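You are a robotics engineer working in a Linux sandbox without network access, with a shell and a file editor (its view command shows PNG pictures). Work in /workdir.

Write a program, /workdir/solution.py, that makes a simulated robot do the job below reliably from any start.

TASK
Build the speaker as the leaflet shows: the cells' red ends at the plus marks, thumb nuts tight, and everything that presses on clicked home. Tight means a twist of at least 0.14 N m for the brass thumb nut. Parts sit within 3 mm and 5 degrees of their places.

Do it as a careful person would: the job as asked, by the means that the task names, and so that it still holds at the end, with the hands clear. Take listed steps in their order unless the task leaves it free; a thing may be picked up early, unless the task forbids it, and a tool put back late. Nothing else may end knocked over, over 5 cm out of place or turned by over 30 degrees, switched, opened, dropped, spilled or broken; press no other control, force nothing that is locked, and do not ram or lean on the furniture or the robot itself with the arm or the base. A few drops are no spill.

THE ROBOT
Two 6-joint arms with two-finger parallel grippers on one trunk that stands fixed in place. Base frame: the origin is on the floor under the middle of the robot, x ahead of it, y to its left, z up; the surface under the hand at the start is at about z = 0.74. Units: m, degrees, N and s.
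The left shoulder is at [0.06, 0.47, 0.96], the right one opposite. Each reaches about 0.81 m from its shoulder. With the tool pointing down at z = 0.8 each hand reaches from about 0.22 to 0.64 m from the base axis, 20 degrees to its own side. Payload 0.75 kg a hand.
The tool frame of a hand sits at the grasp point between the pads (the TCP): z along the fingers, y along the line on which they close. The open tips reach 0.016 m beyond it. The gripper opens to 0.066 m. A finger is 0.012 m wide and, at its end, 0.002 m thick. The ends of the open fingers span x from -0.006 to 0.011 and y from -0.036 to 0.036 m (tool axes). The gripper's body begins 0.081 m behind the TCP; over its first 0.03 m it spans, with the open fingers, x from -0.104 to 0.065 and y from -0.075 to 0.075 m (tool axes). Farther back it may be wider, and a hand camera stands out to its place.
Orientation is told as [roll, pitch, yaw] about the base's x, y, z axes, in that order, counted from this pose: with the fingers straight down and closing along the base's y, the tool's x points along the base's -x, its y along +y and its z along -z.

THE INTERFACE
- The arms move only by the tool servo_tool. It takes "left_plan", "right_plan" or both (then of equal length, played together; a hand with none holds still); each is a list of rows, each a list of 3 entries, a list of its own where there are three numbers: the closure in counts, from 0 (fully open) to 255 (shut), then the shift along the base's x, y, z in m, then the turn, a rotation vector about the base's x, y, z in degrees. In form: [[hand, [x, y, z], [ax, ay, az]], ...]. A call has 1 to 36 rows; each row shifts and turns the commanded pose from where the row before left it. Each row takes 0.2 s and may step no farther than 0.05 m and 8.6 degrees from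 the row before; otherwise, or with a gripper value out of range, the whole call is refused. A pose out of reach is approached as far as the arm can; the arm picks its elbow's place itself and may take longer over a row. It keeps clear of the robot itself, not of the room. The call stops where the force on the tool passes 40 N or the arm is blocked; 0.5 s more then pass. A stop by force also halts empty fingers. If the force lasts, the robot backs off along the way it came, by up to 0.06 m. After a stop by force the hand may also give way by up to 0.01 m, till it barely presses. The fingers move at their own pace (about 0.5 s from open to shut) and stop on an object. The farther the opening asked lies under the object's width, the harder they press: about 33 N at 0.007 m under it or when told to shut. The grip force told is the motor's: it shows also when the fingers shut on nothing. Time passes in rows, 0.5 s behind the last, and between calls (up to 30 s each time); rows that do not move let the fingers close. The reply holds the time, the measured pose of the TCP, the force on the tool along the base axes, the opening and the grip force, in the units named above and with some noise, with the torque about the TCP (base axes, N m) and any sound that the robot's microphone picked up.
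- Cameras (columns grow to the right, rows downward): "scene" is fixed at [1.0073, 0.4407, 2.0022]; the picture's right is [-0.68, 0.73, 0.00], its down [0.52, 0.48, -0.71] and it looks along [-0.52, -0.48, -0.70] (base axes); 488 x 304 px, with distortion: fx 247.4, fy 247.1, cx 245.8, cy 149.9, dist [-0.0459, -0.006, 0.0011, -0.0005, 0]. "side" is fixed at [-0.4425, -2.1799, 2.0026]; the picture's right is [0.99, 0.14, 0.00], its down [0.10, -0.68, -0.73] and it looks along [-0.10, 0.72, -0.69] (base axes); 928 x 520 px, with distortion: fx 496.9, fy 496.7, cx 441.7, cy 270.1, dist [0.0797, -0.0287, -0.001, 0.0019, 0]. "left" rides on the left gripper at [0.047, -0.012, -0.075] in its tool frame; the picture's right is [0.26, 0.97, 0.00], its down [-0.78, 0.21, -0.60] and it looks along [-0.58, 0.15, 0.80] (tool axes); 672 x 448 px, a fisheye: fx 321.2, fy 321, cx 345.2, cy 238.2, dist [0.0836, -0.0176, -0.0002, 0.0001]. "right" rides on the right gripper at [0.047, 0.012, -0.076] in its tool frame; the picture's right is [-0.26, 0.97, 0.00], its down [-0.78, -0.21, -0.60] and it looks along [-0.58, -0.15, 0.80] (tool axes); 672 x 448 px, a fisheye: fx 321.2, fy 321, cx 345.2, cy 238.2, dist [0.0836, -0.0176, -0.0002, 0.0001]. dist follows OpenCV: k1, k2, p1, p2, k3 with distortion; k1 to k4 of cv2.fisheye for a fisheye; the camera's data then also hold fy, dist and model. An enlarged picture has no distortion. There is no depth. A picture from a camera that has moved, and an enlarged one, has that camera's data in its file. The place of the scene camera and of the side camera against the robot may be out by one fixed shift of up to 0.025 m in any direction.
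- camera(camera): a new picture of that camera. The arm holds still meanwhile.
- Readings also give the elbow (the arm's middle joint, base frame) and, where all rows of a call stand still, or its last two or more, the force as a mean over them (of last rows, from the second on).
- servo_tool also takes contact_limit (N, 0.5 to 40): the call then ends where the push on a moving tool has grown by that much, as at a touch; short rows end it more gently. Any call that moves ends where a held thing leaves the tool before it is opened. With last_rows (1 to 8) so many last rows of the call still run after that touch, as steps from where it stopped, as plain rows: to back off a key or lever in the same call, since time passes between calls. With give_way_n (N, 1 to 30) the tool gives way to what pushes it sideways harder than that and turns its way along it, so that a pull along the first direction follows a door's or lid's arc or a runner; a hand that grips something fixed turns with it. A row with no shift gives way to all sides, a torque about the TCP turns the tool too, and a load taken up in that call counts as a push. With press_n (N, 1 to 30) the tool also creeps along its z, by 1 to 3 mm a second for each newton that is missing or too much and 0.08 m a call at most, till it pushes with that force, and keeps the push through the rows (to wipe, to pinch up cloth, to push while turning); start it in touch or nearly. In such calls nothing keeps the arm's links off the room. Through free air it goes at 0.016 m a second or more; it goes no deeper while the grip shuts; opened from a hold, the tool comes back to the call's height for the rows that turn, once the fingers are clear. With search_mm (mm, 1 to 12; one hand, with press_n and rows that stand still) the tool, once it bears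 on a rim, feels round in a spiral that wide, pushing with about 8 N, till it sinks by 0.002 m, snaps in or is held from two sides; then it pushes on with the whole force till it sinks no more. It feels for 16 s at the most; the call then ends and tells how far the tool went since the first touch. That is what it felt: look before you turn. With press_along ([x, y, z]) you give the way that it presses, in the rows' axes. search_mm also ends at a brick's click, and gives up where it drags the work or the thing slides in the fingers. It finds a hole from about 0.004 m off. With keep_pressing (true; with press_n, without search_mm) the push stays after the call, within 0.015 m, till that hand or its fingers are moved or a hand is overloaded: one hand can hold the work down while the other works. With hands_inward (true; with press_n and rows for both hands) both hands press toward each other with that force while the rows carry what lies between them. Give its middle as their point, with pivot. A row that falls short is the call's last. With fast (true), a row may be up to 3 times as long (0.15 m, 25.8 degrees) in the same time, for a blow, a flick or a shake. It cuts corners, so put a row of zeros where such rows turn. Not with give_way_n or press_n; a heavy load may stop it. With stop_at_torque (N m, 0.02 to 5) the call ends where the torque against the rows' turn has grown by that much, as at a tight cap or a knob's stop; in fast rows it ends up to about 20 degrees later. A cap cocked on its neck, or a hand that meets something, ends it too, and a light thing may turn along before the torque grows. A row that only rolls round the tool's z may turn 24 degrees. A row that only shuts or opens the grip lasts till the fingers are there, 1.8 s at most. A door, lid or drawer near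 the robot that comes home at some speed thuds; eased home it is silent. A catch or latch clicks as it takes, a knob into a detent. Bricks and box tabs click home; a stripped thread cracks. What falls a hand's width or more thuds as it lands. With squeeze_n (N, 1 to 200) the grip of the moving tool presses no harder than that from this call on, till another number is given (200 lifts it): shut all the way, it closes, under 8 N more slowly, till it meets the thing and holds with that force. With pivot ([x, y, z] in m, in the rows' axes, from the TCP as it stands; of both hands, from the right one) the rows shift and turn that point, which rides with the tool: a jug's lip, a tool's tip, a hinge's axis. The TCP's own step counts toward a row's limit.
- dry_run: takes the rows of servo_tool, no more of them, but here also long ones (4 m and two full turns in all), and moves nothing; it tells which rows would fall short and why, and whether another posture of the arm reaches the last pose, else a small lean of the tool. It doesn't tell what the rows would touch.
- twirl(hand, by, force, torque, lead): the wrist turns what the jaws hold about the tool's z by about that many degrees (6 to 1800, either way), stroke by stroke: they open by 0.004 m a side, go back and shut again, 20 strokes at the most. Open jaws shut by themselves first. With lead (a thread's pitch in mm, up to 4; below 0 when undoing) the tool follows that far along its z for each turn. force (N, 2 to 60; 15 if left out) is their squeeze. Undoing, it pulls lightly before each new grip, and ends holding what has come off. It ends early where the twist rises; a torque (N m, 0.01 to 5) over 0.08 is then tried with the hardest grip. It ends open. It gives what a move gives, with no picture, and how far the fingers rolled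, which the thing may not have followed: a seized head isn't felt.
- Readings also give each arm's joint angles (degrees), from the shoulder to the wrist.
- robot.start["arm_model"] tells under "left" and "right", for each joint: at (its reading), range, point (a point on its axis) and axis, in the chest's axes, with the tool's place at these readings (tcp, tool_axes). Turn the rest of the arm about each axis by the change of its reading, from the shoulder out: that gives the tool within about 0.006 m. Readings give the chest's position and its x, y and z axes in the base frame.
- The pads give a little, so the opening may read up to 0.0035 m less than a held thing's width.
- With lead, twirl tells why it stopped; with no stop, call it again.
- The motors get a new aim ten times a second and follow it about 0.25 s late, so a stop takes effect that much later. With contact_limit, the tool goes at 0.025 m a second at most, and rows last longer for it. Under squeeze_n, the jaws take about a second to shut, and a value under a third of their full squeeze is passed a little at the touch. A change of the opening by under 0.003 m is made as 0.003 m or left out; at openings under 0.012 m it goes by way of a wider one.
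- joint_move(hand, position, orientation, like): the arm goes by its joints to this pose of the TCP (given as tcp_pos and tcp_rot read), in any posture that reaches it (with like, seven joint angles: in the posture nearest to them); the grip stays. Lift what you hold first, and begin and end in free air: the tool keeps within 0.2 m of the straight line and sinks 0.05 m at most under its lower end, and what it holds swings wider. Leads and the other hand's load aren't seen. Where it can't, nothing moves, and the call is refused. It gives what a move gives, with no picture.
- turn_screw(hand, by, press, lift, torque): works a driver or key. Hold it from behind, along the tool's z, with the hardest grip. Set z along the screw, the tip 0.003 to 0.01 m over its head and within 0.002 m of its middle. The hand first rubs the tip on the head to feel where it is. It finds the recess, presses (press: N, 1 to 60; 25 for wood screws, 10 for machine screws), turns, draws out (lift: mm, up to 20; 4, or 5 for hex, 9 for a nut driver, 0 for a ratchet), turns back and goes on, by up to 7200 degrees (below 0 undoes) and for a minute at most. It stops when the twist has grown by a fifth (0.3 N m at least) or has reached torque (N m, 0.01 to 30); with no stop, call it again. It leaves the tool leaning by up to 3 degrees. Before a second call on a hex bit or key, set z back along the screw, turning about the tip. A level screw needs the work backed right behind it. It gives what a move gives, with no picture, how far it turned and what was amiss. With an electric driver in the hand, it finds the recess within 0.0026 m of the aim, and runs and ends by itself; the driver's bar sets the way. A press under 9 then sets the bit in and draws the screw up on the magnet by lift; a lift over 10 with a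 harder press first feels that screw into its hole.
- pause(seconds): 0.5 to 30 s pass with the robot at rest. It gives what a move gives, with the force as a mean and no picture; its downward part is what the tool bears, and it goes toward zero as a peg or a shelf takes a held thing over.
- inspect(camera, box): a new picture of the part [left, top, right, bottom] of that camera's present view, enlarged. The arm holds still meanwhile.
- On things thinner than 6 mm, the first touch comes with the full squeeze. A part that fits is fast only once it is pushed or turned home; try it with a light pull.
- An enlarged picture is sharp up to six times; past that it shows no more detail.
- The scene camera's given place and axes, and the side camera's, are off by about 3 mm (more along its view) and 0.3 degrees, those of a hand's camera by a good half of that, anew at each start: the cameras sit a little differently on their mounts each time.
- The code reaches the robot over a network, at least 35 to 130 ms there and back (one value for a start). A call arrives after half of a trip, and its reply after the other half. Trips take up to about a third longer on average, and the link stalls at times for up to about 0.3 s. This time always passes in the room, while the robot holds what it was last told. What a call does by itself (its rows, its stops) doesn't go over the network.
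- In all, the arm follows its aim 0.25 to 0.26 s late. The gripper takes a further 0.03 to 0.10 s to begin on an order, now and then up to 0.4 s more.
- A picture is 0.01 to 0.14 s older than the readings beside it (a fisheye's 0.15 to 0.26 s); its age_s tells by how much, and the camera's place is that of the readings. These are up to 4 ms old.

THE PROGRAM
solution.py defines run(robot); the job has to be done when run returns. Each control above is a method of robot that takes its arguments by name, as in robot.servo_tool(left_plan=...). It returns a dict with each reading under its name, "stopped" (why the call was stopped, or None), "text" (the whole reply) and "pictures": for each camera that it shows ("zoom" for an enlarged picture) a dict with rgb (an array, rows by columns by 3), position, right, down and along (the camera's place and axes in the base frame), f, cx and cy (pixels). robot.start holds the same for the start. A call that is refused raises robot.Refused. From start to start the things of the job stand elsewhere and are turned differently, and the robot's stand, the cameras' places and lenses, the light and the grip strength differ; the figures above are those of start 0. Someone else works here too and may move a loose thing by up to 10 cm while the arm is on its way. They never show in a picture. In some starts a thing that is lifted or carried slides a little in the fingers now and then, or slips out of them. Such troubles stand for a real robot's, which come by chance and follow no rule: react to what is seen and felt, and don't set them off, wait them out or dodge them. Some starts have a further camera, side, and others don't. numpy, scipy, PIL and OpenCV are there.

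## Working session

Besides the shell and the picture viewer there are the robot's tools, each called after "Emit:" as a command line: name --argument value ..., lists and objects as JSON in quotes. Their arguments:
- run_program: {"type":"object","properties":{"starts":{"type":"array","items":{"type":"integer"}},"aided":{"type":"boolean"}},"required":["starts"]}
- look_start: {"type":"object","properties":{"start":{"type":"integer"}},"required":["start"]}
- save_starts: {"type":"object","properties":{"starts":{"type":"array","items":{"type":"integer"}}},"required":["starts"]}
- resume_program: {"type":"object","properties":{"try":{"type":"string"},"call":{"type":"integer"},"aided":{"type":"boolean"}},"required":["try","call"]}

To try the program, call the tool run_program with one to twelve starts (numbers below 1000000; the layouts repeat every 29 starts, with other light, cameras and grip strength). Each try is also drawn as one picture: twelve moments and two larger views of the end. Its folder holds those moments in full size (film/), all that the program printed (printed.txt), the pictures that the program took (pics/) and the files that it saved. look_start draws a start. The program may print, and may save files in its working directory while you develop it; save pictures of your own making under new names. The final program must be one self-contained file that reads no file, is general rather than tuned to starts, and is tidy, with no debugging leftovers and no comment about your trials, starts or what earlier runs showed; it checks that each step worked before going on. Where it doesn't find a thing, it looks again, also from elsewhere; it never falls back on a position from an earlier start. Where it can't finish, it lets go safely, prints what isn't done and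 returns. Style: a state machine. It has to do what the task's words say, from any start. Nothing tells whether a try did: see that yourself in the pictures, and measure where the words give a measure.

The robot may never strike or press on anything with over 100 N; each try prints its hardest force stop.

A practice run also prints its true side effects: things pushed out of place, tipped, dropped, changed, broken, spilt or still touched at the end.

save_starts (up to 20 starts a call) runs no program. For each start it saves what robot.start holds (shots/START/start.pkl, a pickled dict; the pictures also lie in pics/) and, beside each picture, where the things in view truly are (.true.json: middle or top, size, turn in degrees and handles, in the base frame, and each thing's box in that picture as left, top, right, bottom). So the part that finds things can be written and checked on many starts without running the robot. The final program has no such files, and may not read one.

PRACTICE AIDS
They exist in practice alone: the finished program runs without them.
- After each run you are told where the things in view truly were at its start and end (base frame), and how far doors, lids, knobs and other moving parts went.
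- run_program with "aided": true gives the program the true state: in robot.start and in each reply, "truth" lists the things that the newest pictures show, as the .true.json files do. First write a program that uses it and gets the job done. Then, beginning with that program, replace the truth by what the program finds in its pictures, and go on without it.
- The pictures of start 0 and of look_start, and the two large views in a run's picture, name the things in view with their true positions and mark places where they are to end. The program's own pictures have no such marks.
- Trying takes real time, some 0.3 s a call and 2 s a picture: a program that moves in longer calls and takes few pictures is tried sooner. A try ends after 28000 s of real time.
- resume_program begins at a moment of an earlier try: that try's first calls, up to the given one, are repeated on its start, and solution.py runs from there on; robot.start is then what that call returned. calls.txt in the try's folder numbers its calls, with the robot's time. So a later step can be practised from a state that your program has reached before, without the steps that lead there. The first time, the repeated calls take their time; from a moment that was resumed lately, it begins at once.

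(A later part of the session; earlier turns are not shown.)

```bash
cd /workdir; ls; wc -l src/*.py dev/*.py; cat build.sh; cat dev/guard.py
```

```text
__pycache__
build.sh
dev
mont.py
pics
runs
shots
solution.py
src
start0
summ.py
summ.txt
    80 src/a_geom.py
   107 src/b1_shape.py
   199 src/b2_kit.py
   221 src/c_arm.py
   189 src/d_view.py
   128 src/e_eye.py
   148 src/f_plan.py
    49 dev/base0.py
    13 dev/cal1.py
    33 dev/cal2.py
    27 dev/cal3.py
    12 dev/chk.py
     8 dev/fing0.py
    24 dev/fing1.py
   101 dev/fit0.py
     9 dev/fit1.py
    21 dev/fit2.py
    12 dev/fit3.py
    10 dev/fit4.py
    44 dev/geo_shell.py
     8 dev/guard.py
    25 dev/kin0.py
    97 dev/kitp.py
    13 dev/lead0.py
    22 dev/m1.py
    28 dev/meas.py
    19 dev/plot.py
    14 dev/rect0.py
    48 dev/run_collect.py
     7 dev/show.py
    10 dev/t.py
    12 dev/tray0.py
  1738 total
#!/bin/bash
# build.sh LIMIT_S dev-files...   (LIMIT_S=0: final build, no guard)
cd /workdir; L=$1; shift
cat src/*.py "$@" > solution.py
if [ "$L" != 0 ]; then sed "s/LIMIT_S/$L/" dev/guard.py >> solution.py; fi
grep -n "while " solution.py; python3 -m py_compile solution.py && wc -l solution.py


import faulthandler as _fh, sys as _sys
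_run_inner = run
def run(robot):
    _fh.dump_traceback_later(LIMIT_S, exit=True, file=_sys.__stderr__)
    try: _run_inner(robot)
    finally: _fh.cancel_dump_traceback_later()
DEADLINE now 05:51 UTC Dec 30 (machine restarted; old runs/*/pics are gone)
!!! An endless loop in solution.py blocks run_program for 28000 s (lost 23 h that way). NO while True; always build with dev/guard.py watchdog. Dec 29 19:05 restarted work.
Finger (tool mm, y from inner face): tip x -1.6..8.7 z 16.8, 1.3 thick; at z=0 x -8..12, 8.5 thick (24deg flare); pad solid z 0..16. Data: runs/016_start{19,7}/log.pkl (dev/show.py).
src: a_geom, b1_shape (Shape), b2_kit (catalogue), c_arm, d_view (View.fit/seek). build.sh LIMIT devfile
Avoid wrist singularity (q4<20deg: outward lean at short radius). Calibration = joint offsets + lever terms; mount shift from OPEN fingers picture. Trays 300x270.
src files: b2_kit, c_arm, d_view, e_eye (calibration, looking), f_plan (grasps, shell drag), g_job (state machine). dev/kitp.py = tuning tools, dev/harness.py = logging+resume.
```

```bash
cd /workdir; cat src/a_geom.py src/b1_shape.py src/b2_kit.py
```

```text
"""Builds the loudspeaker kit with two arms, guided by the hand cameras."""
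import cv2
import numpy as np
from scipy.optimize import least_squares
from scipy.spatial import ConvexHull
from scipy.spatial.transform import Rotation

MM = 0.001
DEG = np.pi / 180
UP = np.array([0.0, 0.0, 1.0])
TOOL_DOWN = np.diag([-1.0, 1.0, -1.0])


class Trouble(Exception):
    """A step did not work out."""


# ---------------------------------------------------------------- poses

def unit(v):
    v = np.asarray(v, float)
    return v / np.maximum(np.linalg.norm(v, axis=-1, keepdims=True), 1e-12)


def turn(vector):
    return cv2.Rodrigues(np.asarray(vector, float).reshape(3, 1))[0]


def turn_of(matrix):
    return Rotation.from_matrix(matrix[:3, :3]).as_rotvec()


def about_z(angle):
    return turn(UP * angle)


def frame(rotation=None, origin=(0, 0, 0)):
    pose = np.eye(4)
    if rotation is not None:
        pose[:3, :3] = rotation
    pose[:3, 3] = origin
    return pose


def shift(x=0.0, y=0.0, z=0.0):
    return frame(None, (x, y, z))


def inverse(pose):
    return frame(pose[:3, :3].T, -pose[:3, :3].T @ pose[:3, 3])


def carry(pose, points):
    return np.asarray(points, float) @ pose[:3, :3].T + pose[:3, 3]


def nudge(pose, step):
    """Turns (first three) a pose about its origin and shifts it (last three), in the outer axes."""
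    return frame(turn(step[:3]) @ pose[:3, :3], pose[:3, 3] + step[3:])


def gap(pose, other):
    """The step that nudges other onto pose."""
    return np.r_[turn_of(pose[:3, :3] @ other[:3, :3].T), pose[:3, 3] - other[:3, 3]]


def yaw_of(pose):
    return np.arctan2(pose[1, 0] - pose[0, 1], pose[0, 0] + pose[1, 1])


def levelled(pose):
    return frame(about_z(yaw_of(pose)), pose[:3, 3])


def wrap(angle):
    return (angle + np.pi) % (2 * np.pi) - np.pi


def skew(v):
    return np.array([[0, -v[2], v[1]], [v[2], 0, -v[0]], [-v[1], v[0], 0]])


# ---------------------------------------------------------------- shapes

def ring_points(radius, z, count, x=0.0, y=0.0):
    angles = (np.arange(count) + 0.5) * 2 * np.pi / count
    return np.c_[x + radius * np.cos(angles), y + radius * np.sin(angles), np.full(count, z)]


def box_corners(low, high):
    return np.array([(x, y, z) for x in (low[0], high[0]) for y in (low[1], high[1]) for z in (low[2], high[2])], float)


def stroke(start, end, count):
    """Edge samples (place and direction) along a line."""
    start, end = np.array(start, float), np.array(end, float)
    shares = (np.arange(count)[:, None] + 1) / (count + 1)
    return np.c_[start + shares * (end - start), np.tile(unit(end - start), (count, 1))]


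class Shape:
    """What a rigid thing looks like: its edges, the convex blocks that hide what is behind them, and spots of
    known colour. It is described in mm and answers in m."""

    def __init__(self, name, low, high, round_about=None):
        self.name, self.round_about = name, round_about
        self.corners = box_corners(low, high) * MM
        self.middle = self.corners.mean(0)
        self.size = np.ptp(self.corners, axis=0)
        self.lines, self.top_lines, self.lathes, self.blocks, self.hulls, self.spots = [], [], [], [], [], []

    def mark(self, samples, top=True):
        self.lines.append(samples)
        if top:
            self.top_lines.append(samples)

    def outline(self, corners, z, spacing=4.0, top=True):
        for a, b in zip(corners, np.roll(corners, -1, axis=0)):
            self.mark(stroke((*a, z), (*b, z), max(1, int(np.linalg.norm(np.subtract(b, a)) / spacing))), top)

    def rectangle(self, x, y, z, half_x, half_y, spacing=4.0, top=True):
        self.outline(np.array([(-1, -1), (1, -1), (1, 1), (-1, 1)]) * (half_x, half_y) + (x, y), z, spacing, top)

    def circle(self, x, y, z, radius, count, top=True):
        spokes = ring_points(1, 0, count)
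        self.mark(np.c_[spokes * radius + (x, y, z), np.cross(UP, spokes)], top)

    def block(self, points):
        self.hulls.append(np.array(points, float) * MM)
        planes = ConvexHull(np.array(points, float)).equations
        planes = planes[np.unique(planes.round(4), axis=0, return_index=True)[1]]
        self.blocks.append(np.c_[planes[:, :3], (planes[:, 3] + 0.12) * MM])

    def box(self, x, y, half_x, half_y, bottom, top, spacing=None):
        self.block(box_corners((x - half_x, y - half_y, bottom), (x + half_x, y + half_y, top)))
        if spacing:
            self.rectangle(x, y, top, half_x, half_y, spacing)

    def lathe(self, profile, x=0.0, y=0.0, count=24, rotation=np.eye(3)):
        """A turned solid, from the bottom up, as (radius, height, whether a crease shows there)."""
        place = frame(rotation, (x, y, 0))
        self.lathes.append((np.array(profile, float), place, count))
        for (r0, z0, _), (r1, z1, _) in zip(profile, profile[1:]):
            if z1 - z0 > 0.5:
                self.block(carry(place, np.r_[ring_points(r0, z0, 12), ring_points(r1, z1, 12)]))

    def colour(self, tone, points):
        self.spots += [(np.array(point, float) * MM, tone) for point in points]

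    def edges(self, eye):
        """The edges that would show from this place of the shape's frame, if nothing hid them."""
        found = list(self.lines)
        for profile, place, count in self.lathes:
            samples = self.lathe_edges(profile, carry(inverse(place), eye / MM), count)
            found.append(np.c_[carry(place, samples[:, :3]), samples[:, 3:] @ place[:3, :3].T])
        return np.vstack(found) * (MM, MM, MM, 1, 1, 1) if found else np.zeros((0, 6))

    @staticmethod
    def lathe_edges(profile, eye, count):
        spokes = ring_points(1, 0, count)
        closed = np.r_[[(0, profile[0, 1])], profile[:, :2], [(0, profile[-1, 1])]]
        runs = np.diff(closed, axis=0)
        facing = runs[:, 1:] * (spokes @ eye - closed[:-1, :1]) - runs[:, :1] * (eye[2] - closed[:-1, 1:]) > 0
        found = []
        for k, (radius, z, crease) in enumerate(profile):
            shows = facing[k] | facing[k + 1] if crease else facing[k] ^ facing[k + 1]
            found.append(np.c_[spokes * radius + UP * z, np.cross(UP, spokes)][shows])
        for (r0, z0, _), (r1, z1, _) in zip(profile, profile[1:]):
            if z1 - z0 > 2:
                cosine = (r0 + (r1 - r0) / (z1 - z0) * (eye[2] - z0)) / max(np.hypot(eye[0], eye[1]), 1e-6)
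                for side in (-1, 1) if abs(cosine) < 0.95 else ():
                    spoke = about_z(np.arctan2(eye[1], eye[0]) + side * np.arccos(cosine))[:, 0]
                    steps = int(np.clip((z1 - z0) * count / (9 * max(r0, r1)), 1, 16))
                    found.append(stroke(spoke * r0 + UP * z0, spoke * r1 + UP * z1, steps))
        return np.vstack(found)

    def hides(self, eye, points):
        """Which of these points of its frame lie behind or inside the shape, seen from the eye."""
        hidden = np.zeros(len(points), bool)
        for planes in self.blocks:
            at_eye = planes[:, :3] @ eye + planes[:, 3]
            slope = (points - eye) @ planes[:, :3].T
            crossing = -at_eye / np.where(np.abs(slope) < 1e-12, 1e-12, slope)
            enters = np.where(slope < 0, crossing, 0).max(1)
            leaves = np.where(slope >= 0, crossing, 1).min(1)
            hidden |= enters < np.minimum(leaves, 1)
        return hidden


# ---------------------------------------------------------------- the kit (mm; x along the speaker, y toward the knob)

TABLE_Z = 0.74
TRAY_Z = TABLE_Z + 4 * MM
WALL_TOP, BOARD_SEAT, PANEL_SEAT = 42.0, 28.1, 43.5
PANEL_TOP = PANEL_SEAT + 4
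STEM_SHOULDER = BOARD_SEAT + 20
STUD_PLACES = [(x, y) for x in (-117, 117) for y in (-41, 41)]
STUD_PROFILE = [(2.85, PANEL_SEAT, 0), (2.85, 56.5, 1), (1.6, 59.7, 1)]
STEM_PROFILE = [(4.95, 2.4, 1), (4.95, 20.0, 1), (2.7, 20.0, 0), (2.7, 24.5, 0), (1.4, 26.9, 1)]
SHAFT_PROFILE = [(4.2, 13.2, 1), (4.2, 20.0, 1), (2.7, 20.0, 0), (2.7, 24.5, 0), (1.4, 26.9, 1)]


def turned_shape(name, profile, circles=(), colours=(), count=32):
    """An upright turned part. Circles are (radius, height) on its top, the first being its rim."""
    radius = max(r for r, _, _ in profile)
    shape = Shape(name, (-radius, -radius, profile[0][1]), (radius, radius, profile[-1][1]), round_about=2)
    shape.lathe(profile, count=count)
    for k, (r, z) in enumerate(circles):
        shape.circle(0, 0, z, r, count if k == 0 else count // 2)
    del shape.lines[:1]
    for tone, r, z in colours:
        shape.colour(tone, ring_points(r, z + 0.2, 6))
    return shape


def add_pins(shape):
    for x in (-42, 42):
        shape.lathe([(2.0, BOARD_SEAT, 0), (2.0, 33.5, 0), (0.9, 36.2, 1)], x, 22, 8)


def shell_shape():
    shape = Shape("shell", (-130, -55, 0), (130, 55, 60))
    shape.box(0, 0, 130, 55, 0, 3.3)
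    shape.rectangle(0, 0, WALL_TOP, 130, 55, 6)
    shape.rectangle(0, 0, 0, 130, 55, 8, top=False)
    a, b = 6.85, 1.8
    plus = np.array([(a, -b), (a, b), (b, b), (b, a), (-b, a), (-b, b), (-a, b), (-a, -b), (-b, -b), (-b, -a), (b, -a), (b, -b)])
    for side in (-1, 1):
        shape.box(side * 128.6, 0, 1.4, 55, 0, WALL_TOP)
        shape.box(0, side * 53.6, 130, 1.4, 0, WALL_TOP)
        shape.mark(stroke((side * 127.2, -30, WALL_TOP), (side * 127.2, 30, WALL_TOP), 4), top=False)
        shape.mark(stroke((-100, side * 52.2, WALL_TOP), (100, side * 52.2, WALL_TOP), 10), top=False)
        row = side * 17.55
        shape.outline(plus + (side * 54, row), 3.5)
        shape.rectangle(-side * 54, row, 3.5, a, b)
        shape.box(0, row, 25, 4.9, 3, 7.1, 7)
        shape.colour("red", [(side * 54 + dx, row, 3.8) for dx in (-3, 0, 3)])
        for end in (-1, 1):
            for y in (6.45, 28.6):
                shape.box(end * 21, side * y, 3, 1.5, 3, 16.6, 6)
            shape.box(end * 34.5, row, 1.15, 5, 3, 20.9, 4)
            shape.lathe([(3.7, 4, 0), (3.7, BOARD_SEAT, 1)], end * 42, side * 22, 8)
    for x, y in STUD_PLACES:
        shape.lathe([(7.5, 4, 0), (7.5, PANEL_SEAT, 1)], x, y, 10)
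        shape.lathe(STUD_PROFILE, x, y, 10)
    add_pins(shape)
    shape.colour("dark", [(x, y, 44) for x in (-100, -50, 0, 50, 100) for y in (-49, 49)] + [(x, 0, 44) for x in (-122, 122)])
    return shape


def pins_shape():
    shape = Shape("pins", (-46, 18, BOARD_SEAT), (46, 26, 37))
    add_pins(shape)
    return shape


def panel_shape():
    shape = Shape("front panel", (-130, -55, 0), (130, 55, 4))
    shape.box(0, 0, 130, 55, 0, 4, 6)
    shape.rectangle(0, 0, 0, 130, 55, 16, top=False)
    for x, y in STUD_PLACES:
        shape.circle(x, y, 4, 3.6, 10)
    for side in (-1, 1):
        shape.circle(side * 114, 0, 4, 8, 14)
        shape.circle(side * 68, 0, 4, 23.5, 28)
    for x in (-24, 0, 24):
        shape.circle(x, -20, 4, 6.2, 10)
        for y in (-37.85, -31.25):
            shape.mark(stroke((x - 8, y, 4), (x + 8, y, 4), 4))
    shape.circle(0, 16, 4, 6.2, 10)
    shape.colour("green", [(x, -34.5, 4.2) for x in (-29, -24, -19)])
    shape.colour("orange", [(x, -34.5, 4.2) for x in (19, 24, 29)])
    shape.colour("grey", [(x, y, 4.2) for x in (-95, 95) for y in (-42, 42)] + [(0, 42, 4.2)])
    return shape


def board_shape():
    shape = Shape("amplifier board", (-48, -30, 0), (48, 30, 27))
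    shape.box(0, 0, 48, 30, 0, 2.4, 4)
    shape.rectangle(0, 0, 0, 48, 30, 10, top=False)
    for x in (-42, 42):
        shape.circle(x, 22, 2.4, 2.65, 10)
    for x in (-24, 0, 24):
        shape.lathe(STEM_PROFILE, x, -20, 8)
    shape.box(0, 16, 7.85, 7.85, 2.4, 13.2, 4)
    shape.rectangle(0, 16, 2.4, 7.85, 7.85, 5, top=False)
    shape.lathe(SHAFT_PROFILE, 0, 16, 8)
    for y in (-2, 10):
        shape.lathe([(3.85, 2.4, 0), (3.85, 10.8, 1)], 29, y, 10)
    shape.box(-29, 1, 6.9, 6.9, 2.4, 4.6, 4)
    shape.colour("green", [(x, y, 2.6) for x, y in ((-42, -12), (-42, 10), (-25, 22), (25, 24), (42, 8), (42, -22), (-12, -4), (12, -4))])
    shape.colour("blue", [(x, 16 + y, 13.4) for x in (-6, 6) for y in (-6, 6)])
    return shape


def cell_shape():
    shape = Shape("cell", (-32.5, -9, -9), (32.5, 9, 9), round_about=0)
    shape.lathe([(9, -32.5, 1), (9, 19.5, 1), (9, 32.3, 1)], count=28, rotation=turn((0, np.pi / 2, 0)))
    shape.top_lines += [stroke((x, -6, 7.5), (x, 6, 7.5), 6) for x in (-32.5, 19.5, 32.3)]
    shape.colour("red", [(x, y, 8.4) for x in (23, 28) for y in (-4, 4)])
    shape.colour("blue", [(x, y, 8.4) for x in (-28, -8, 14) for y in (-4, 4)])
    return shape


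def tray_shape():
    shape = Shape("tray", (-150, -135, 0), (150, 135, 10))
    shape.rectangle(0, 0, 10, 148, 133, 10)
    return shape


def fingers_shape(opening):
    """Both fingers, in the tool's frame."""
    shape = Shape("fingers", (-10, -42, -10), (13, 42, 17))
    for side in (-1, 1):
        def place(points):
            return (np.array(points, float) + (0, opening / MM / 2, 0)) * (1, side, 1)
        shape.block(place([(x, y, 16.4) for x in (-1.8, 8.7) for y in (0, 1.5)] + [(x, y, -32) for x in (-21, 19) for y in (0, 23.5)]))
        shape.block(place(box_corners((-30, 0, -62), (25, 33, -40))))
        shape.mark(stroke(*place([(8.7, 0, 16.4), (-1.84, 0, 16.4)]), 8))
        shape.mark(stroke(*place([(-1.84, 0.17, 16.4), (-11.7, 3.03, -10.4)]), 12))
        shape.mark(stroke(*place([(8.7, 0.62, 16.4), (14.22, 12.22, -10.4)]), 12))
    return shape


def cap_shape(name, tone):
    return turned_shape(name, [(7.5, 0, 1), (7.5, 12.7, 0), (6.8, 14.1, 1)], [(7.2, 13.6)], [(tone, 4.5, 14.1)])


def peg_shape(name, profile, lift):
    """What stands out of the panel of a stud, stem or shaft, from the panel's top."""
    profile = [(r, max(z + lift - PANEL_TOP, 0.0), crease) for r, z, crease in profile]
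    return turned_shape(name, profile, [profile[-1][:2]], count=20)


SHELL, PINS, TRAY = shell_shape(), pins_shape(), tray_shape()
STUD = peg_shape("stud", STUD_PROFILE, 0)
STEM = peg_shape("stem", STEM_PROFILE, BOARD_SEAT)
SHAFT = peg_shape("shaft", SHAFT_PROFILE, BOARD_SEAT)


class Part:
    """A kind of part and how it is held: the width between the pads, the spot (x, y) between them, how low the
    fingertips go, and the headings of the hand. entry is its way from the first touch to its seat."""

    def __init__(self, shape, width, tips, entry, spot=(0, 0), headings=(0,), clicks=True):
        self.shape, self.name, self.clicks = shape, shape.name, clicks
        self.width, self.entry = width * MM, entry * MM
        self.spot, self.headings = np.array([*spot, tips]) * MM, np.array(headings) * DEG
        self.round = shape.round_about == 2


CELL = Part(cell_shape(), 18, -4.5, 14, headings=(0, 180))
BOARD = Part(board_shape(), 15.7, 4.5, 8.2, (0, 16), (0, 90, 180, 270), clicks=False)
PANEL = Part(panel_shape(), 39.2, -2, 16.5, (-110.4, 0), (90, 270), clicks=False)
NUT = Part(turned_shape("thumb nut", [(7, 0, 0), (7, 3, 0), (10.8, 3, 1), (10.8, 13, 1)], [(10.8, 13), (3.3, 13)],
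                        [("yellow", 7.5, 13)]), 21.5, 2.5, 12.5, clicks=False)
DRIVER = Part(turned_shape("driver", [(14.8, 0, 1), (14.8, 10.5, 1), (22.5, 26, 0), (26, 26, 1), (26, 39, 1)],
                           [(26, 39), (23, 39)], [("dark", 15, 39)], 40), 52, 27.5, 26)
GRILLE = Part(turned_shape("grille", [(29.6, 0, 1), (29.6, 15.9, 1)], [(29.6, 15.9), (26.35, 15.9)],
                           [("red", 28, 15.9)], 48), 59.2, 4, 13)
TWEETER = Part(turned_shape("tweeter", [(7.1, 0, 1), (7.1, 8.3, 0), (10.5, 8.3, 1), (10.5, 18.5, 0), (9.7, 19.5, 0)],
                            [(10.3, 19), (7, 19.5)], [("dark", 8.7, 19.5)]), 21, 10, 8.3)
KNOB = Part(turned_shape("volume knob", [(11.5, 0, 1), (11.5, 16.8, 1), (10.7, 17.9, 1)], [(11.1, 17.4)],
                         [("grey", 7, 17.9)]), 23, 5, 7)
GREEN_CAP = Part(cap_shape("green cap", "green"), 15, 4, 7)
WHITE_CAP = Part(cap_shape("white cap", "pale"), 15, 4, 7)
ORANGE_CAP = Part(cap_shape("orange cap", "orange"), 15, 4, 7)


class Step:
    """A part and its seat in the shell's frame; peg is the shape on the panel that it slips over."""

    def __init__(self, part, x, y, z, yaw=0.0, peg=None):
        self.part, self.peg = part, peg
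        self.seat = frame(about_z(yaw * DEG), np.array([x, y, z]) * MM)
        self.done, self.tries = False, 0


def leaflet():
    return ([Step(CELL, 0, 17.55, 16.1), Step(CELL, 0, -17.55, 16.1, 180), Step(BOARD, 0, 0, BOARD_SEAT), Step(PANEL, 0, 0, PANEL_SEAT)]
            + [Step(NUT, x, y, PANEL_TOP, peg=STUD) for x, y in STUD_PLACES]
            + [Step(DRIVER, x, 0, PANEL_TOP - 26) for x in (-68, 68)]
            + [Step(GRILLE, x, 0, PANEL_TOP) for x in (-68, 68)]
            + [Step(TWEETER, x, 0, PANEL_TOP - 8.3) for x in (-114, 114)]
            + [Step(KNOB, 0, 16, STEM_SHOULDER, peg=SHAFT)]
            + [Step(cap, x, -20, STEM_SHOULDER, peg=STEM) for cap, x in ((GREEN_CAP, -24), (WHITE_CAP, 0), (ORANGE_CAP, 24))])
```

```bash
cd /workdir; cat src/c_arm.py src/d_view.py
```

```text
# ---------------------------------------------------------------- arms

OPEN_WIDTH = 0.066
TRAVEL_Z = TABLE_Z + 0.135
PLAY = np.array([0.22, 0.70, 0.25, 0.35, 0.30, 0.20]) * DEG
TURNING_JOINTS = [0, 1, 3, 4, 5, 6]
BENDING_JOINTS = [1, 2, 4]
SOUNDS = ("click", "thud", "crack")


def tool_pose(point, heading, lean=0.0):
    """Fingers down, closing across the heading, and leaning so that they point along it."""
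    return frame(about_z(heading) @ turn((0, -lean, 0)) @ TOOL_DOWN, point)


def heading_of(poses):
    return np.arctan2(-poses[..., 1, 0] - poses[..., 0, 1], poses[..., 1, 1] - poses[..., 0, 0])


def camera_pose(picture):
    axes = np.array([picture["right"], picture["down"], picture["along"]], float).T
    return frame(Rotation.from_matrix(axes).as_matrix(), picture["position"])


class Arm:
    """One arm. Poses are true ones: the joint readings plus the errors that its camera has shown them to have."""

    def __init__(self, robot, side):
        self.robot, self.side = robot, side
        model, chest = robot.start["arm_model"][side], np.round(robot.start["chest position"], 3)
        self.model_angles = np.array(model["at"])[TURNING_JOINTS] * DEG
        self.axes = unit(np.array(model["axis"])[TURNING_JOINTS])
        self.pivots = np.array(model["point"])[TURNING_JOINTS] + chest
        self.model_tool = frame(Rotation.from_matrix(np.array(model["tool_axes"]).T).as_matrix(), model["tcp"] + chest)
        self.shoulder, elbow, wrist = self.pivots[BENDING_JOINTS]
        self.upper_arm, self.forearm = np.linalg.norm(elbow - self.shoulder), np.linalg.norm(wrist - elbow)
        self.hand_length = np.linalg.norm(self.model_tool[:3, 3] - wrist)
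        self.errors = np.zeros(9)
        self.slack = np.zeros(6)
        self.closure = 0
        self.heard = set()
        self.take(robot.start)

    def forward(self, angles):
        """The tool's pose at these joint angles, and how it turns and shifts with each."""
        link, axes, pivots = np.eye(4), [], []
        for axis, pivot, angle in zip(self.axes, self.pivots, angles - self.model_angles):
            axes.append(link[:3, :3] @ axis)
            pivots.append(carry(link, pivot))
            rotation = turn(axis * angle)
            link = link @ frame(rotation, pivot - rotation @ pivot)
        pose, axes = link @ self.model_tool, np.array(axes)
        return pose, np.vstack([axes.T, np.cross(axes, pose[:3, 3] - np.array(pivots)).T])

    def solve(self, pose, angles=None):
        """Joint angles for a pose, elbow up."""
        if angles is None:
            bearing = self.bearing(self.wrist_of(pose))
            angles = np.array([-bearing, 0.4, 1.4, 0.0, 1.3, wrap(heading_of(pose) - bearing)])
        for _ in range(40):
            reached, jacobian = self.forward(angles)
            step = np.linalg.solve(jacobian.T @ jacobian + 1e-6 * np.eye(6), jacobian.T @ gap(pose, reached))
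            angles = angles + step * min(1.0, 0.3 / max(np.abs(step).max(), 1e-9))
            angles[2] = max(angles[2], 4 * DEG)
            if np.abs(step).max() < 1e-6:
                break
        return angles

    def amiss(self, angles, errors=None):
        """True minus read joint angles: an offset each, and a droop that grows with the tool's leverage."""
        errors = self.errors if errors is None else errors
        droop = np.zeros(6)
        droop[BENDING_JOINTS] = -errors[6:] * self.forward(angles)[1][5, BENDING_JOINTS]
        return errors[:6] + droop

    def wrist_of(self, poses):
        return poses[..., :3, 3] - self.hand_length * poses[..., :3, 2]

    def bearing(self, points):
        return np.arctan2(points[..., 1] - self.shoulder[1], points[..., 0] - self.shoulder[0])

    def spare_reach(self, poses):
        return self.upper_arm + self.forearm - np.linalg.norm(self.wrist_of(poses) - self.shoulder, axis=-1)

    def strain(self, poses):
        """0 for easy poses, 1 and more for those that are too far, too near, or too straight or twisted at the wrist."""
        wrist = self.wrist_of(poses)
        out = wrist - self.shoulder
        distance, bearing = np.linalg.norm(out, axis=-1), self.bearing(wrist)
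        cosine = (self.forearm ** 2 + distance ** 2 - self.upper_arm ** 2) / (2 * self.forearm * distance)
        slope = np.arcsin(out[..., 2] / distance) - np.arccos(np.clip(cosine, -1, 1))
        forearm = np.stack([np.cos(slope) * np.cos(bearing), np.cos(slope) * np.sin(bearing), np.sin(slope)], -1)
        bend = np.arccos(np.clip((forearm * poses[..., :3, 2]).sum(-1), -1, 1)) / DEG
        twist = np.abs(wrap(heading_of(poses) - bearing)) / DEG
        terms = [(0.035 - self.spare_reach(poses)) / 0.027, (32 - bend) / 14, (bend - 100) / 18, (twist - 100) / 50,
                 (0.25 - np.hypot(out[..., 0], out[..., 1])) / 0.07]
        return np.maximum(np.max(terms, axis=0), 0)

    def take(self, reply):
        self.reply = reply
        rotation = Rotation.from_euler("xyz", reply[self.side + "_tcp_rot"], degrees=True).as_matrix()
        read = frame(rotation @ TOOL_DOWN, reply[self.side + "_tcp_pos"])
        angles = np.array(reply[self.side + "_joint angles"])[TURNING_JOINTS] * DEG
        pose, jacobian = self.forward(angles)
        weight = np.array([1, 1, 1, 400, 400, 400.0])
        self.joints = angles + np.linalg.solve(jacobian.T @ (jacobian * weight[:, None]) + np.eye(6),
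                                               jacobian.T @ (weight * gap(read, pose)))
        self.opening = reply[self.side + "_opening"]
        self.lift = reply[self.side + "_force"][2]
        self.heard |= {sound for sound in SOUNDS if sound in reply["text"].lower()}

    @property
    def pose(self):
        return self.forward(self.joints + self.amiss(self.joints))[0]

    def send(self, steps, rests, **options):
        """Plays these steps (turn, shift) and some still rows; tells whether nothing stopped them."""
        rows = [[self.closure, step[3:].tolist(), (step[:3] / DEG).tolist()] for step in [*steps, *np.zeros((rests, 6))]]
        for first in range(0, len(rows), 36):
            self.take(self.robot.servo_tool(**{self.side + "_plan": rows[first:first + 36]}, **options))
            if self.reply["stopped"]:
                return False
        return True

    def steps_between(self, start, end, pace):
        """Steps from one set of joint angles to another, with the wrist going straight."""
        first, last = self.forward(start)[0], self.forward(end)[0]
        fewest = int(max(np.linalg.norm(last[:3, 3] - first[:3, 3]) / pace, np.abs(end - start)[3:].max() / (12 * DEG))) + 1
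        for count in range(fewest, 4 * fewest + 30):
            poses = [first]
            for share in np.arange(1, count + 1) / count:
                rotation = self.forward(start + share * (end - start))[0][:3, :3]
                wrist = (1 - share) * self.wrist_of(first) + share * self.wrist_of(last)
                poses.append(frame(rotation, wrist + self.hand_length * rotation[:, 2]))
            steps = np.array([gap(b, a) for a, b in zip(poses, poses[1:])])
            if np.linalg.norm(steps[:, :3], axis=1).max() < 8 * DEG and np.linalg.norm(steps[:, 3:], axis=1).max() < 0.045:
                return steps
        raise Trouble("no smooth way to a pose")

    def move(self, *goals, pace=0.035, rests=1, **options):
        """Moves through poses. Each joint is sent past its place by the play that its friction leaves."""
        before = self.joints
        start = aim = before + self.slack
        steps, place = [], before
        for goal in goals:
            wanted = self.solve(goal)
            wanted = wanted - self.amiss(wanted - self.amiss(wanted))
            way = np.clip((wanted - place) / (0.08 * DEG), -1, 1)
            steps += list(self.steps_between(aim, wanted + way * PLAY, pace))
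            aim, place = wanted + way * PLAY, wanted
        free = self.send(steps, rests, **options)
        moved = (np.abs(self.joints - before) > 0.1 * DEG) & (np.abs(aim - start) > 0.1 * DEG)
        self.slack = np.clip(aim - self.joints, -PLAY, PLAY) if free else np.zeros(6)
        self.slack += 0.6 * moved * free * (np.sign(way) * PLAY - self.slack)
        return free

    def miss(self, goal):
        """How far the tool is from a pose, in m and in radians."""
        step = gap(goal, self.pose)
        return np.linalg.norm(step[3:]), np.linalg.norm(step[:3])

    def within_reach(self, pose):
        out = self.wrist_of(pose) - self.shoulder
        return shift(*-unit(out * (1, 1, 0)) * 1.1 * max(0.0, 0.012 - self.spare_reach(pose))) @ pose

    def travel(self, goal, rests=3):
        """Goes up, over and down to a pose."""
        here = self.pose
        way = []
        if np.linalg.norm((goal - here)[:2, 3]) > 0.03 or self.miss(goal)[1] > 12 * DEG:
            way = [self.within_reach(shift(z=TRAVEL_Z - pose[2, 3]) @ pose) for pose in (here, goal) if pose[2, 3] < TRAVEL_Z - 0.005]
        if goal[2, 3] < TRAVEL_Z - 0.005 and way:
            self.require(self.move(*way, rests=0), way[-1], 0.03)
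            way = []
        self.require(self.move(*way, goal, rests=rests), goal, 0.03)
        if self.miss(goal)[0] > 0.012:
            self.require(self.move(goal, rests=rests), goal, 0.012)

    def require(self, free, goal, tolerance):
        if not free:
            raise Trouble(f"the {self.side} arm was stopped: {self.reply['stopped']}")
        if self.miss(goal)[0] > tolerance:
            raise Trouble(f"the {self.side} arm falls short of a pose")

    def glide(self, goal, stride=0.004, touch=None):
        """Goes straight to a pose in short strides, each making good the error of the last. With touch, it ends
        where the push from below has grown by that much, and tells whether it arrived."""
        way = goal[:3, 3] - self.pose[:3, 3]
        length, lifts = np.linalg.norm(way), []
        way = unit(way) if abs(way[2]) < 0.9 * length else UP * np.sign(way[2])
        for _ in range(int(length / stride) + 5):
            left = (goal - self.pose)[:3, 3] @ way
            if left < 0.4 * MM:
                break
            ahead = max(left - stride, 0.0) if left > 1.3 * stride else 0.0
            self.require(self.move(shift(*-way * ahead) @ goal), goal, np.inf)
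            lifts.append(self.lift)
            if touch and self.lift - min(lifts) > touch:
                return False
        return True

    def settle(self, goal, tolerance, tries=5):
        """Corrects the tool's place sideways till it is within the tolerance."""
        for _ in range(tries):
            step = gap(goal, self.pose)
            if np.hypot(*step[3:5]) < tolerance and np.linalg.norm(step[:3]) < 1.0 * DEG:
                return True
            level = min(self.pose[2, 3] - 0.3 * MM, goal[2, 3] + 1 * MM)
            self.require(self.move(shift(z=max(level - goal[2, 3], -2 * MM)) @ goal), goal, np.inf)
        return False

    def set_opening(self, width):
        self.closure = int(np.clip(round(255 * (1 - width / OPEN_WIDTH)), 0, 255))
        self.send([], 4)

    def press(self, force, rests=10, **options):
        """Pushes straight down."""
        self.send([], rests, press_n=force, press_along=[0, 0, -1], **options)
        self.slack = np.zeros(6)


# ---------------------------------------------------------------- pictures

TONES = {
    "red": lambda hue, sat, light: ((hue < 14) | (hue > 335)) & (sat > 0.33),
    "orange": lambda hue, sat, light: (hue > 12) & (hue < 42) & (sat > 0.5),
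    "yellow": lambda hue, sat, light: (hue > 28) & (hue < 62) & (sat > 0.5),
    "green": lambda hue, sat, light: (hue > 85) & (hue < 175) & (sat > 0.22),
    "blue": lambda hue, sat, light: (hue > 192) & (hue < 245) & (sat > 0.36),
    "dark": lambda hue, sat, light: (light < 0.62) & ((sat < 0.4) | (light < 0.25)),
    "grey": lambda hue, sat, light: (light > 0.2) & (sat < 0.33),
    "pale": lambda hue, sat, light: (light > 0.55) & (sat < 0.38),
}


class Sighting:
    """A shape's pose as fitted to a picture, with the share of its edges that show and that agree."""

    def __init__(self, pose, agreement=0.0, shown=0.0, tone=0.0, spread=np.full(6, np.inf)):
        self.pose, self.agreement, self.shown, self.tone, self.spread = pose, agreement, shown, tone, spread

    @property
    def score(self):
        return self.agreement * min(1.0, self.tone + 0.3) * min(1.0, self.shown / 0.3)


class View:
    """An enlarged picture with its camera's pose and the things (shape, pose) that stand in the way."""

    def __init__(self, picture, camera, covers=()):
        self.camera, self.covers = camera, list(covers)
        self.focal, self.centre = picture["f"], np.array([picture["cx"], picture["cy"]])
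        self.rgb = np.ascontiguousarray(picture["rgb"])
        self.image = cv2.GaussianBlur(255 * (self.rgb.astype(np.float32) / 255) ** 0.8, (0, 0), 1.0)
        self.size = np.array(self.rgb.shape[1::-1])
        rise = np.linalg.norm(self.image[:, 1:] - self.image[:, :-1], axis=2)
        self.faintest = max(1.5, 3.0 * float(np.median(rise)))
        self.masks = {}

    def project(self, points):
        local = (points - self.camera[:3, 3]) @ self.camera[:3, :3]
        return local[..., :2] / np.maximum(local[..., 2:], 1e-3) * self.focal + self.centre

    def pixel_size(self, point):
        return max((point - self.camera[:3, 3]) @ self.camera[:3, 2], 0.03) / self.focal

    def inside(self, pixels):
        return ((pixels > 4) & (pixels < self.size - 5)).all(-1)

    def shows(self, points, others=()):
        seen = self.inside(self.project(points))
        for shape, pose in (*self.covers, *others):
            back = inverse(pose)
            seen[seen] = ~shape.hides(carry(back, self.camera[:3, 3]), carry(back, points[seen]))
        return seen

    def edges_of(self, shape, pose, others=()):
        """The shape's edge samples in plain sight, and their share of those that it does not hide itself."""
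        eye = carry(inverse(pose), self.camera[:3, 3])
        edges = shape.edges(eye)
        edges = edges[~shape.hides(eye, edges[:, :3])]
        seen = self.shows(carry(pose, edges[:, :3]), others)
        return edges[seen], seen.sum() / max(len(seen), 1)

    def mask(self, tone):
        if tone not in self.masks:
            hue, sat, value = cv2.split(cv2.cvtColor(cv2.GaussianBlur(self.rgb, (0, 0), 1.5).astype(np.float32) / 255,
                                                     cv2.COLOR_RGB2HSV))
            self.masks[tone] = TONES[tone](hue, sat, value / np.percentile(value, 75))
        return self.masks[tone]

    def sample(self, field, pixels):
        index = np.clip(np.round(pixels), 0, self.size - 1).astype(int)
        return field[index[..., 1], index[..., 0]]

    def tone_agreement(self, shape, pose, others=()):
        if not shape.spots:
            return 1.0
        points = carry(pose, [point for point, _ in shape.spots])
        seen = self.shows(points, (*others, (shape, pose)))
        hits = np.array([self.sample(self.mask(tone), pixel) for (_, tone), pixel in zip(shape.spots, self.project(points))])
        return hits[seen].mean() if seen.any() else 0.7

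    def probe(self, pose, edges, span):
        """For each edge sample: how far across it the picture has an edge, how strong that is, and how the sample
        moves across with a nudge of the pose."""
        points = carry(pose, edges[:, :3])
        pixels = self.project(points)
        along = unit(self.project(points + 1e-4 * edges[:, 3:] @ pose[:3, :3].T) - pixels)
        across = along[:, ::-1] * (1, -1)
        steps = np.arange(-span - 1.5, span + 1.51, 0.5)
        profile = 0
        for aside in (-3, -1, 1, 3):
            grid = (pixels[:, None] + steps[:, None] * across[:, None] + aside * along[:, None]).astype(np.float32)
            profile += cv2.remap(self.image, grid[..., 0], grid[..., 1], cv2.INTER_LINEAR, borderMode=cv2.BORDER_REPLICATE) / 4
        rise = np.linalg.norm(profile[:, 4:] - profile[:, :-4], axis=2)
        steps, middle = steps[3:-3], rise[:, 1:-1]
        peaks = (middle >= rise[:, :-2]) & (middle > rise[:, 2:]) & (middle > self.faintest)
        appeal = peaks * np.minimum(middle, 8 * self.faintest) * np.exp(-0.5 * (steps / (0.6 * span)) ** 2)
        best, rows = appeal.argmax(1), np.arange(len(edges))
        before, peak, after = (rise[rows, best + k] for k in range(3))
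        offset = steps[best] + 0.25 * (before - after) / np.minimum(before - 2 * peak + after, -1e-6)
        strength = (appeal.max(1) > 0) * np.minimum(peak / (2.5 * self.faintest), 1) * self.inside(pixels)
        local = (points - self.camera[:3, 3]) @ self.camera[:3, :3]
        slope = self.focal / local[:, 2:] * np.c_[across, -(across * local[:, :2]).sum(1) / local[:, 2]] @ self.camera[:3, :3].T
        return np.where(strength > 0, offset, 0), strength, np.c_[np.cross(points - pose[:3, 3], slope), slope]

    def fit(self, shape, guess, leeway, reach=3 * MM, others=(), start=None):
        """Moves the shape till its edges lie on the picture's. leeway is how far (turns, shifts; or their
        covariance) it may plausibly be from the guess, reach how far off the edges are sought at first."""
        prior = np.linalg.inv(np.diag(np.square(leeway)) if np.ndim(leeway) == 1 else leeway)
        pose = guess if start is None else start
        pixel = self.pixel_size(carry(pose, shape.middle))
        finest = max(2.0, 0.45 * MM / pixel)
        for k, span in enumerate(np.geomspace(np.clip(reach / pixel, finest, 40), finest, 9)):
            if k % 4 == 0:
                edges, shown = self.edges_of(shape, pose, others)
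                if len(edges) < 8:
                    return Sighting(pose)
            offset, strength, jacobian = self.probe(pose, edges, span)
            step, astray = np.zeros(6), gap(guess, pose)
            noise = max(span / 3, 1.0) ** 2 * max(1.0, len(edges) / 40)
            for _ in range(4):
                weight = strength / (1 + ((offset - jacobian @ step) / (span / 2.5)) ** 2) ** 2 / noise
                information = jacobian.T @ (jacobian * weight[:, None]) + prior
                step = np.linalg.solve(information, jacobian.T @ (weight * offset) + prior @ astray)
            pose = nudge(pose, step)
        offset, strength, _ = self.probe(pose, edges, 1.5 * finest)
        agreement = np.mean(strength * (np.abs(offset) < 0.7 * finest))
        return Sighting(pose, agreement, shown, self.tone_agreement(shape, pose, others),
                        np.sqrt(np.diag(np.linalg.inv(information))))

    def edge_field(self, blur):
        """How clearly edges run at each pixel, with the direction as a doubled angle."""
        image = cv2.GaussianBlur(self.image, (0, 0), max(0.5, blur / 3))
        gx, gy = cv2.Sobel(image, -1, 1, 0) / 8, cv2.Sobel(image, -1, 0, 1) / 8
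        field = np.dstack([(gx * gx - gy * gy).sum(2), 2 * (gx * gy).sum(2)])
        field /= np.linalg.norm(field, axis=2, keepdims=True) + (2.5 * self.faintest / max(1, blur / 2)) ** 2
        return cv2.GaussianBlur(field, (0, 0), max(0.5, blur / 2))

    def seek(self, shape, around, extent, turns=(0.0,), pitch=2 * MM, count=5, others=()):
        """Likely poses of a shape within an extent (x, y) of a pose, turned about the vertical by one of the turns."""
        xs, ys = (np.arange(-half, half + 1e-9, pitch) for half in extent)
        places = (np.array(np.meshgrid(xs, ys, [0.0])).reshape(3, -1).T + around[:3, 3]).astype(np.float32)
        places = places[self.inside(self.project(places + around[:3, :3] @ shape.middle))]
        if not len(places):
            return []
        rotations = [about_z(angle) @ around[:3, :3] for angle in turns]
        known = self.open_sky(others)
        tones = np.ones((len(rotations), len(places)), np.float32)
        if shape.spots:
            tones[:] = 0
            fields = {tone: np.where(known, self.mask(tone), np.float32(0.5)) for tone in {t for _, t in shape.spots}}
            for row, rotation in zip(tones, rotations):
                for point, tone in shape.spots:
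                    row += self.sample(fields[tone], self.project(places + rotation @ point)) / len(shape.spots)
        floor = max(0.6 * tones.max(), np.sort(tones, axis=None)[-min(tones.size, 40000)])
        field = self.edge_field(pitch / self.pixel_size(places.mean(0))) * known[..., None]
        lines = np.vstack(shape.top_lines)
        lines = lines[np.linspace(0, len(lines) - 1, min(len(lines), 90)).astype(int)]
        ranked = []
        for row, rotation in zip(tones, rotations):
            kept = places[row >= floor]
            if len(kept):
                points = kept[:, None] + lines[:, :3] @ rotation.T * MM
                pixels = self.project(points)
                along = unit(self.project(points + lines[:, 3:] @ rotation.T * 1e-4) - pixels)
                seen = self.sample(field, pixels)
                match = (seen[..., 0] * (along[..., 1] ** 2 - along[..., 0] ** 2) - seen[..., 1] * 2 * along.prod(-1)).mean(1)
                score = (match + 0.1) * row[row >= floor] ** 2
                ranked += [(score[k], frame(rotation, kept[k])) for k in np.argsort(-score)[:400]]
        chosen = []
        for _, pose in sorted(ranked, key=lambda entry: -entry[0])[:3000]:
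            if all(np.abs(carry(pose, shape.corners) - carry(other, shape.corners)).max() > 3.5 * pitch for other in chosen):
                chosen.append(pose)
                if len(chosen) == count:
                    break
        return chosen

    def open_sky(self, others=()):
        """The pixels that no cover hides, without the picture's border."""
        known = np.zeros(self.rgb.shape[:2], np.uint8)
        known[2:-2, 2:-2] = 1
        for shape, pose in (*self.covers, *others):
            for points in shape.hulls:
                pixels = np.clip(self.project(carry(pose, points)), -2e4, 2e4).astype(np.int32)
                cv2.fillConvexPoly(known, cv2.convexHull(pixels), 0)
        return known > 0
```

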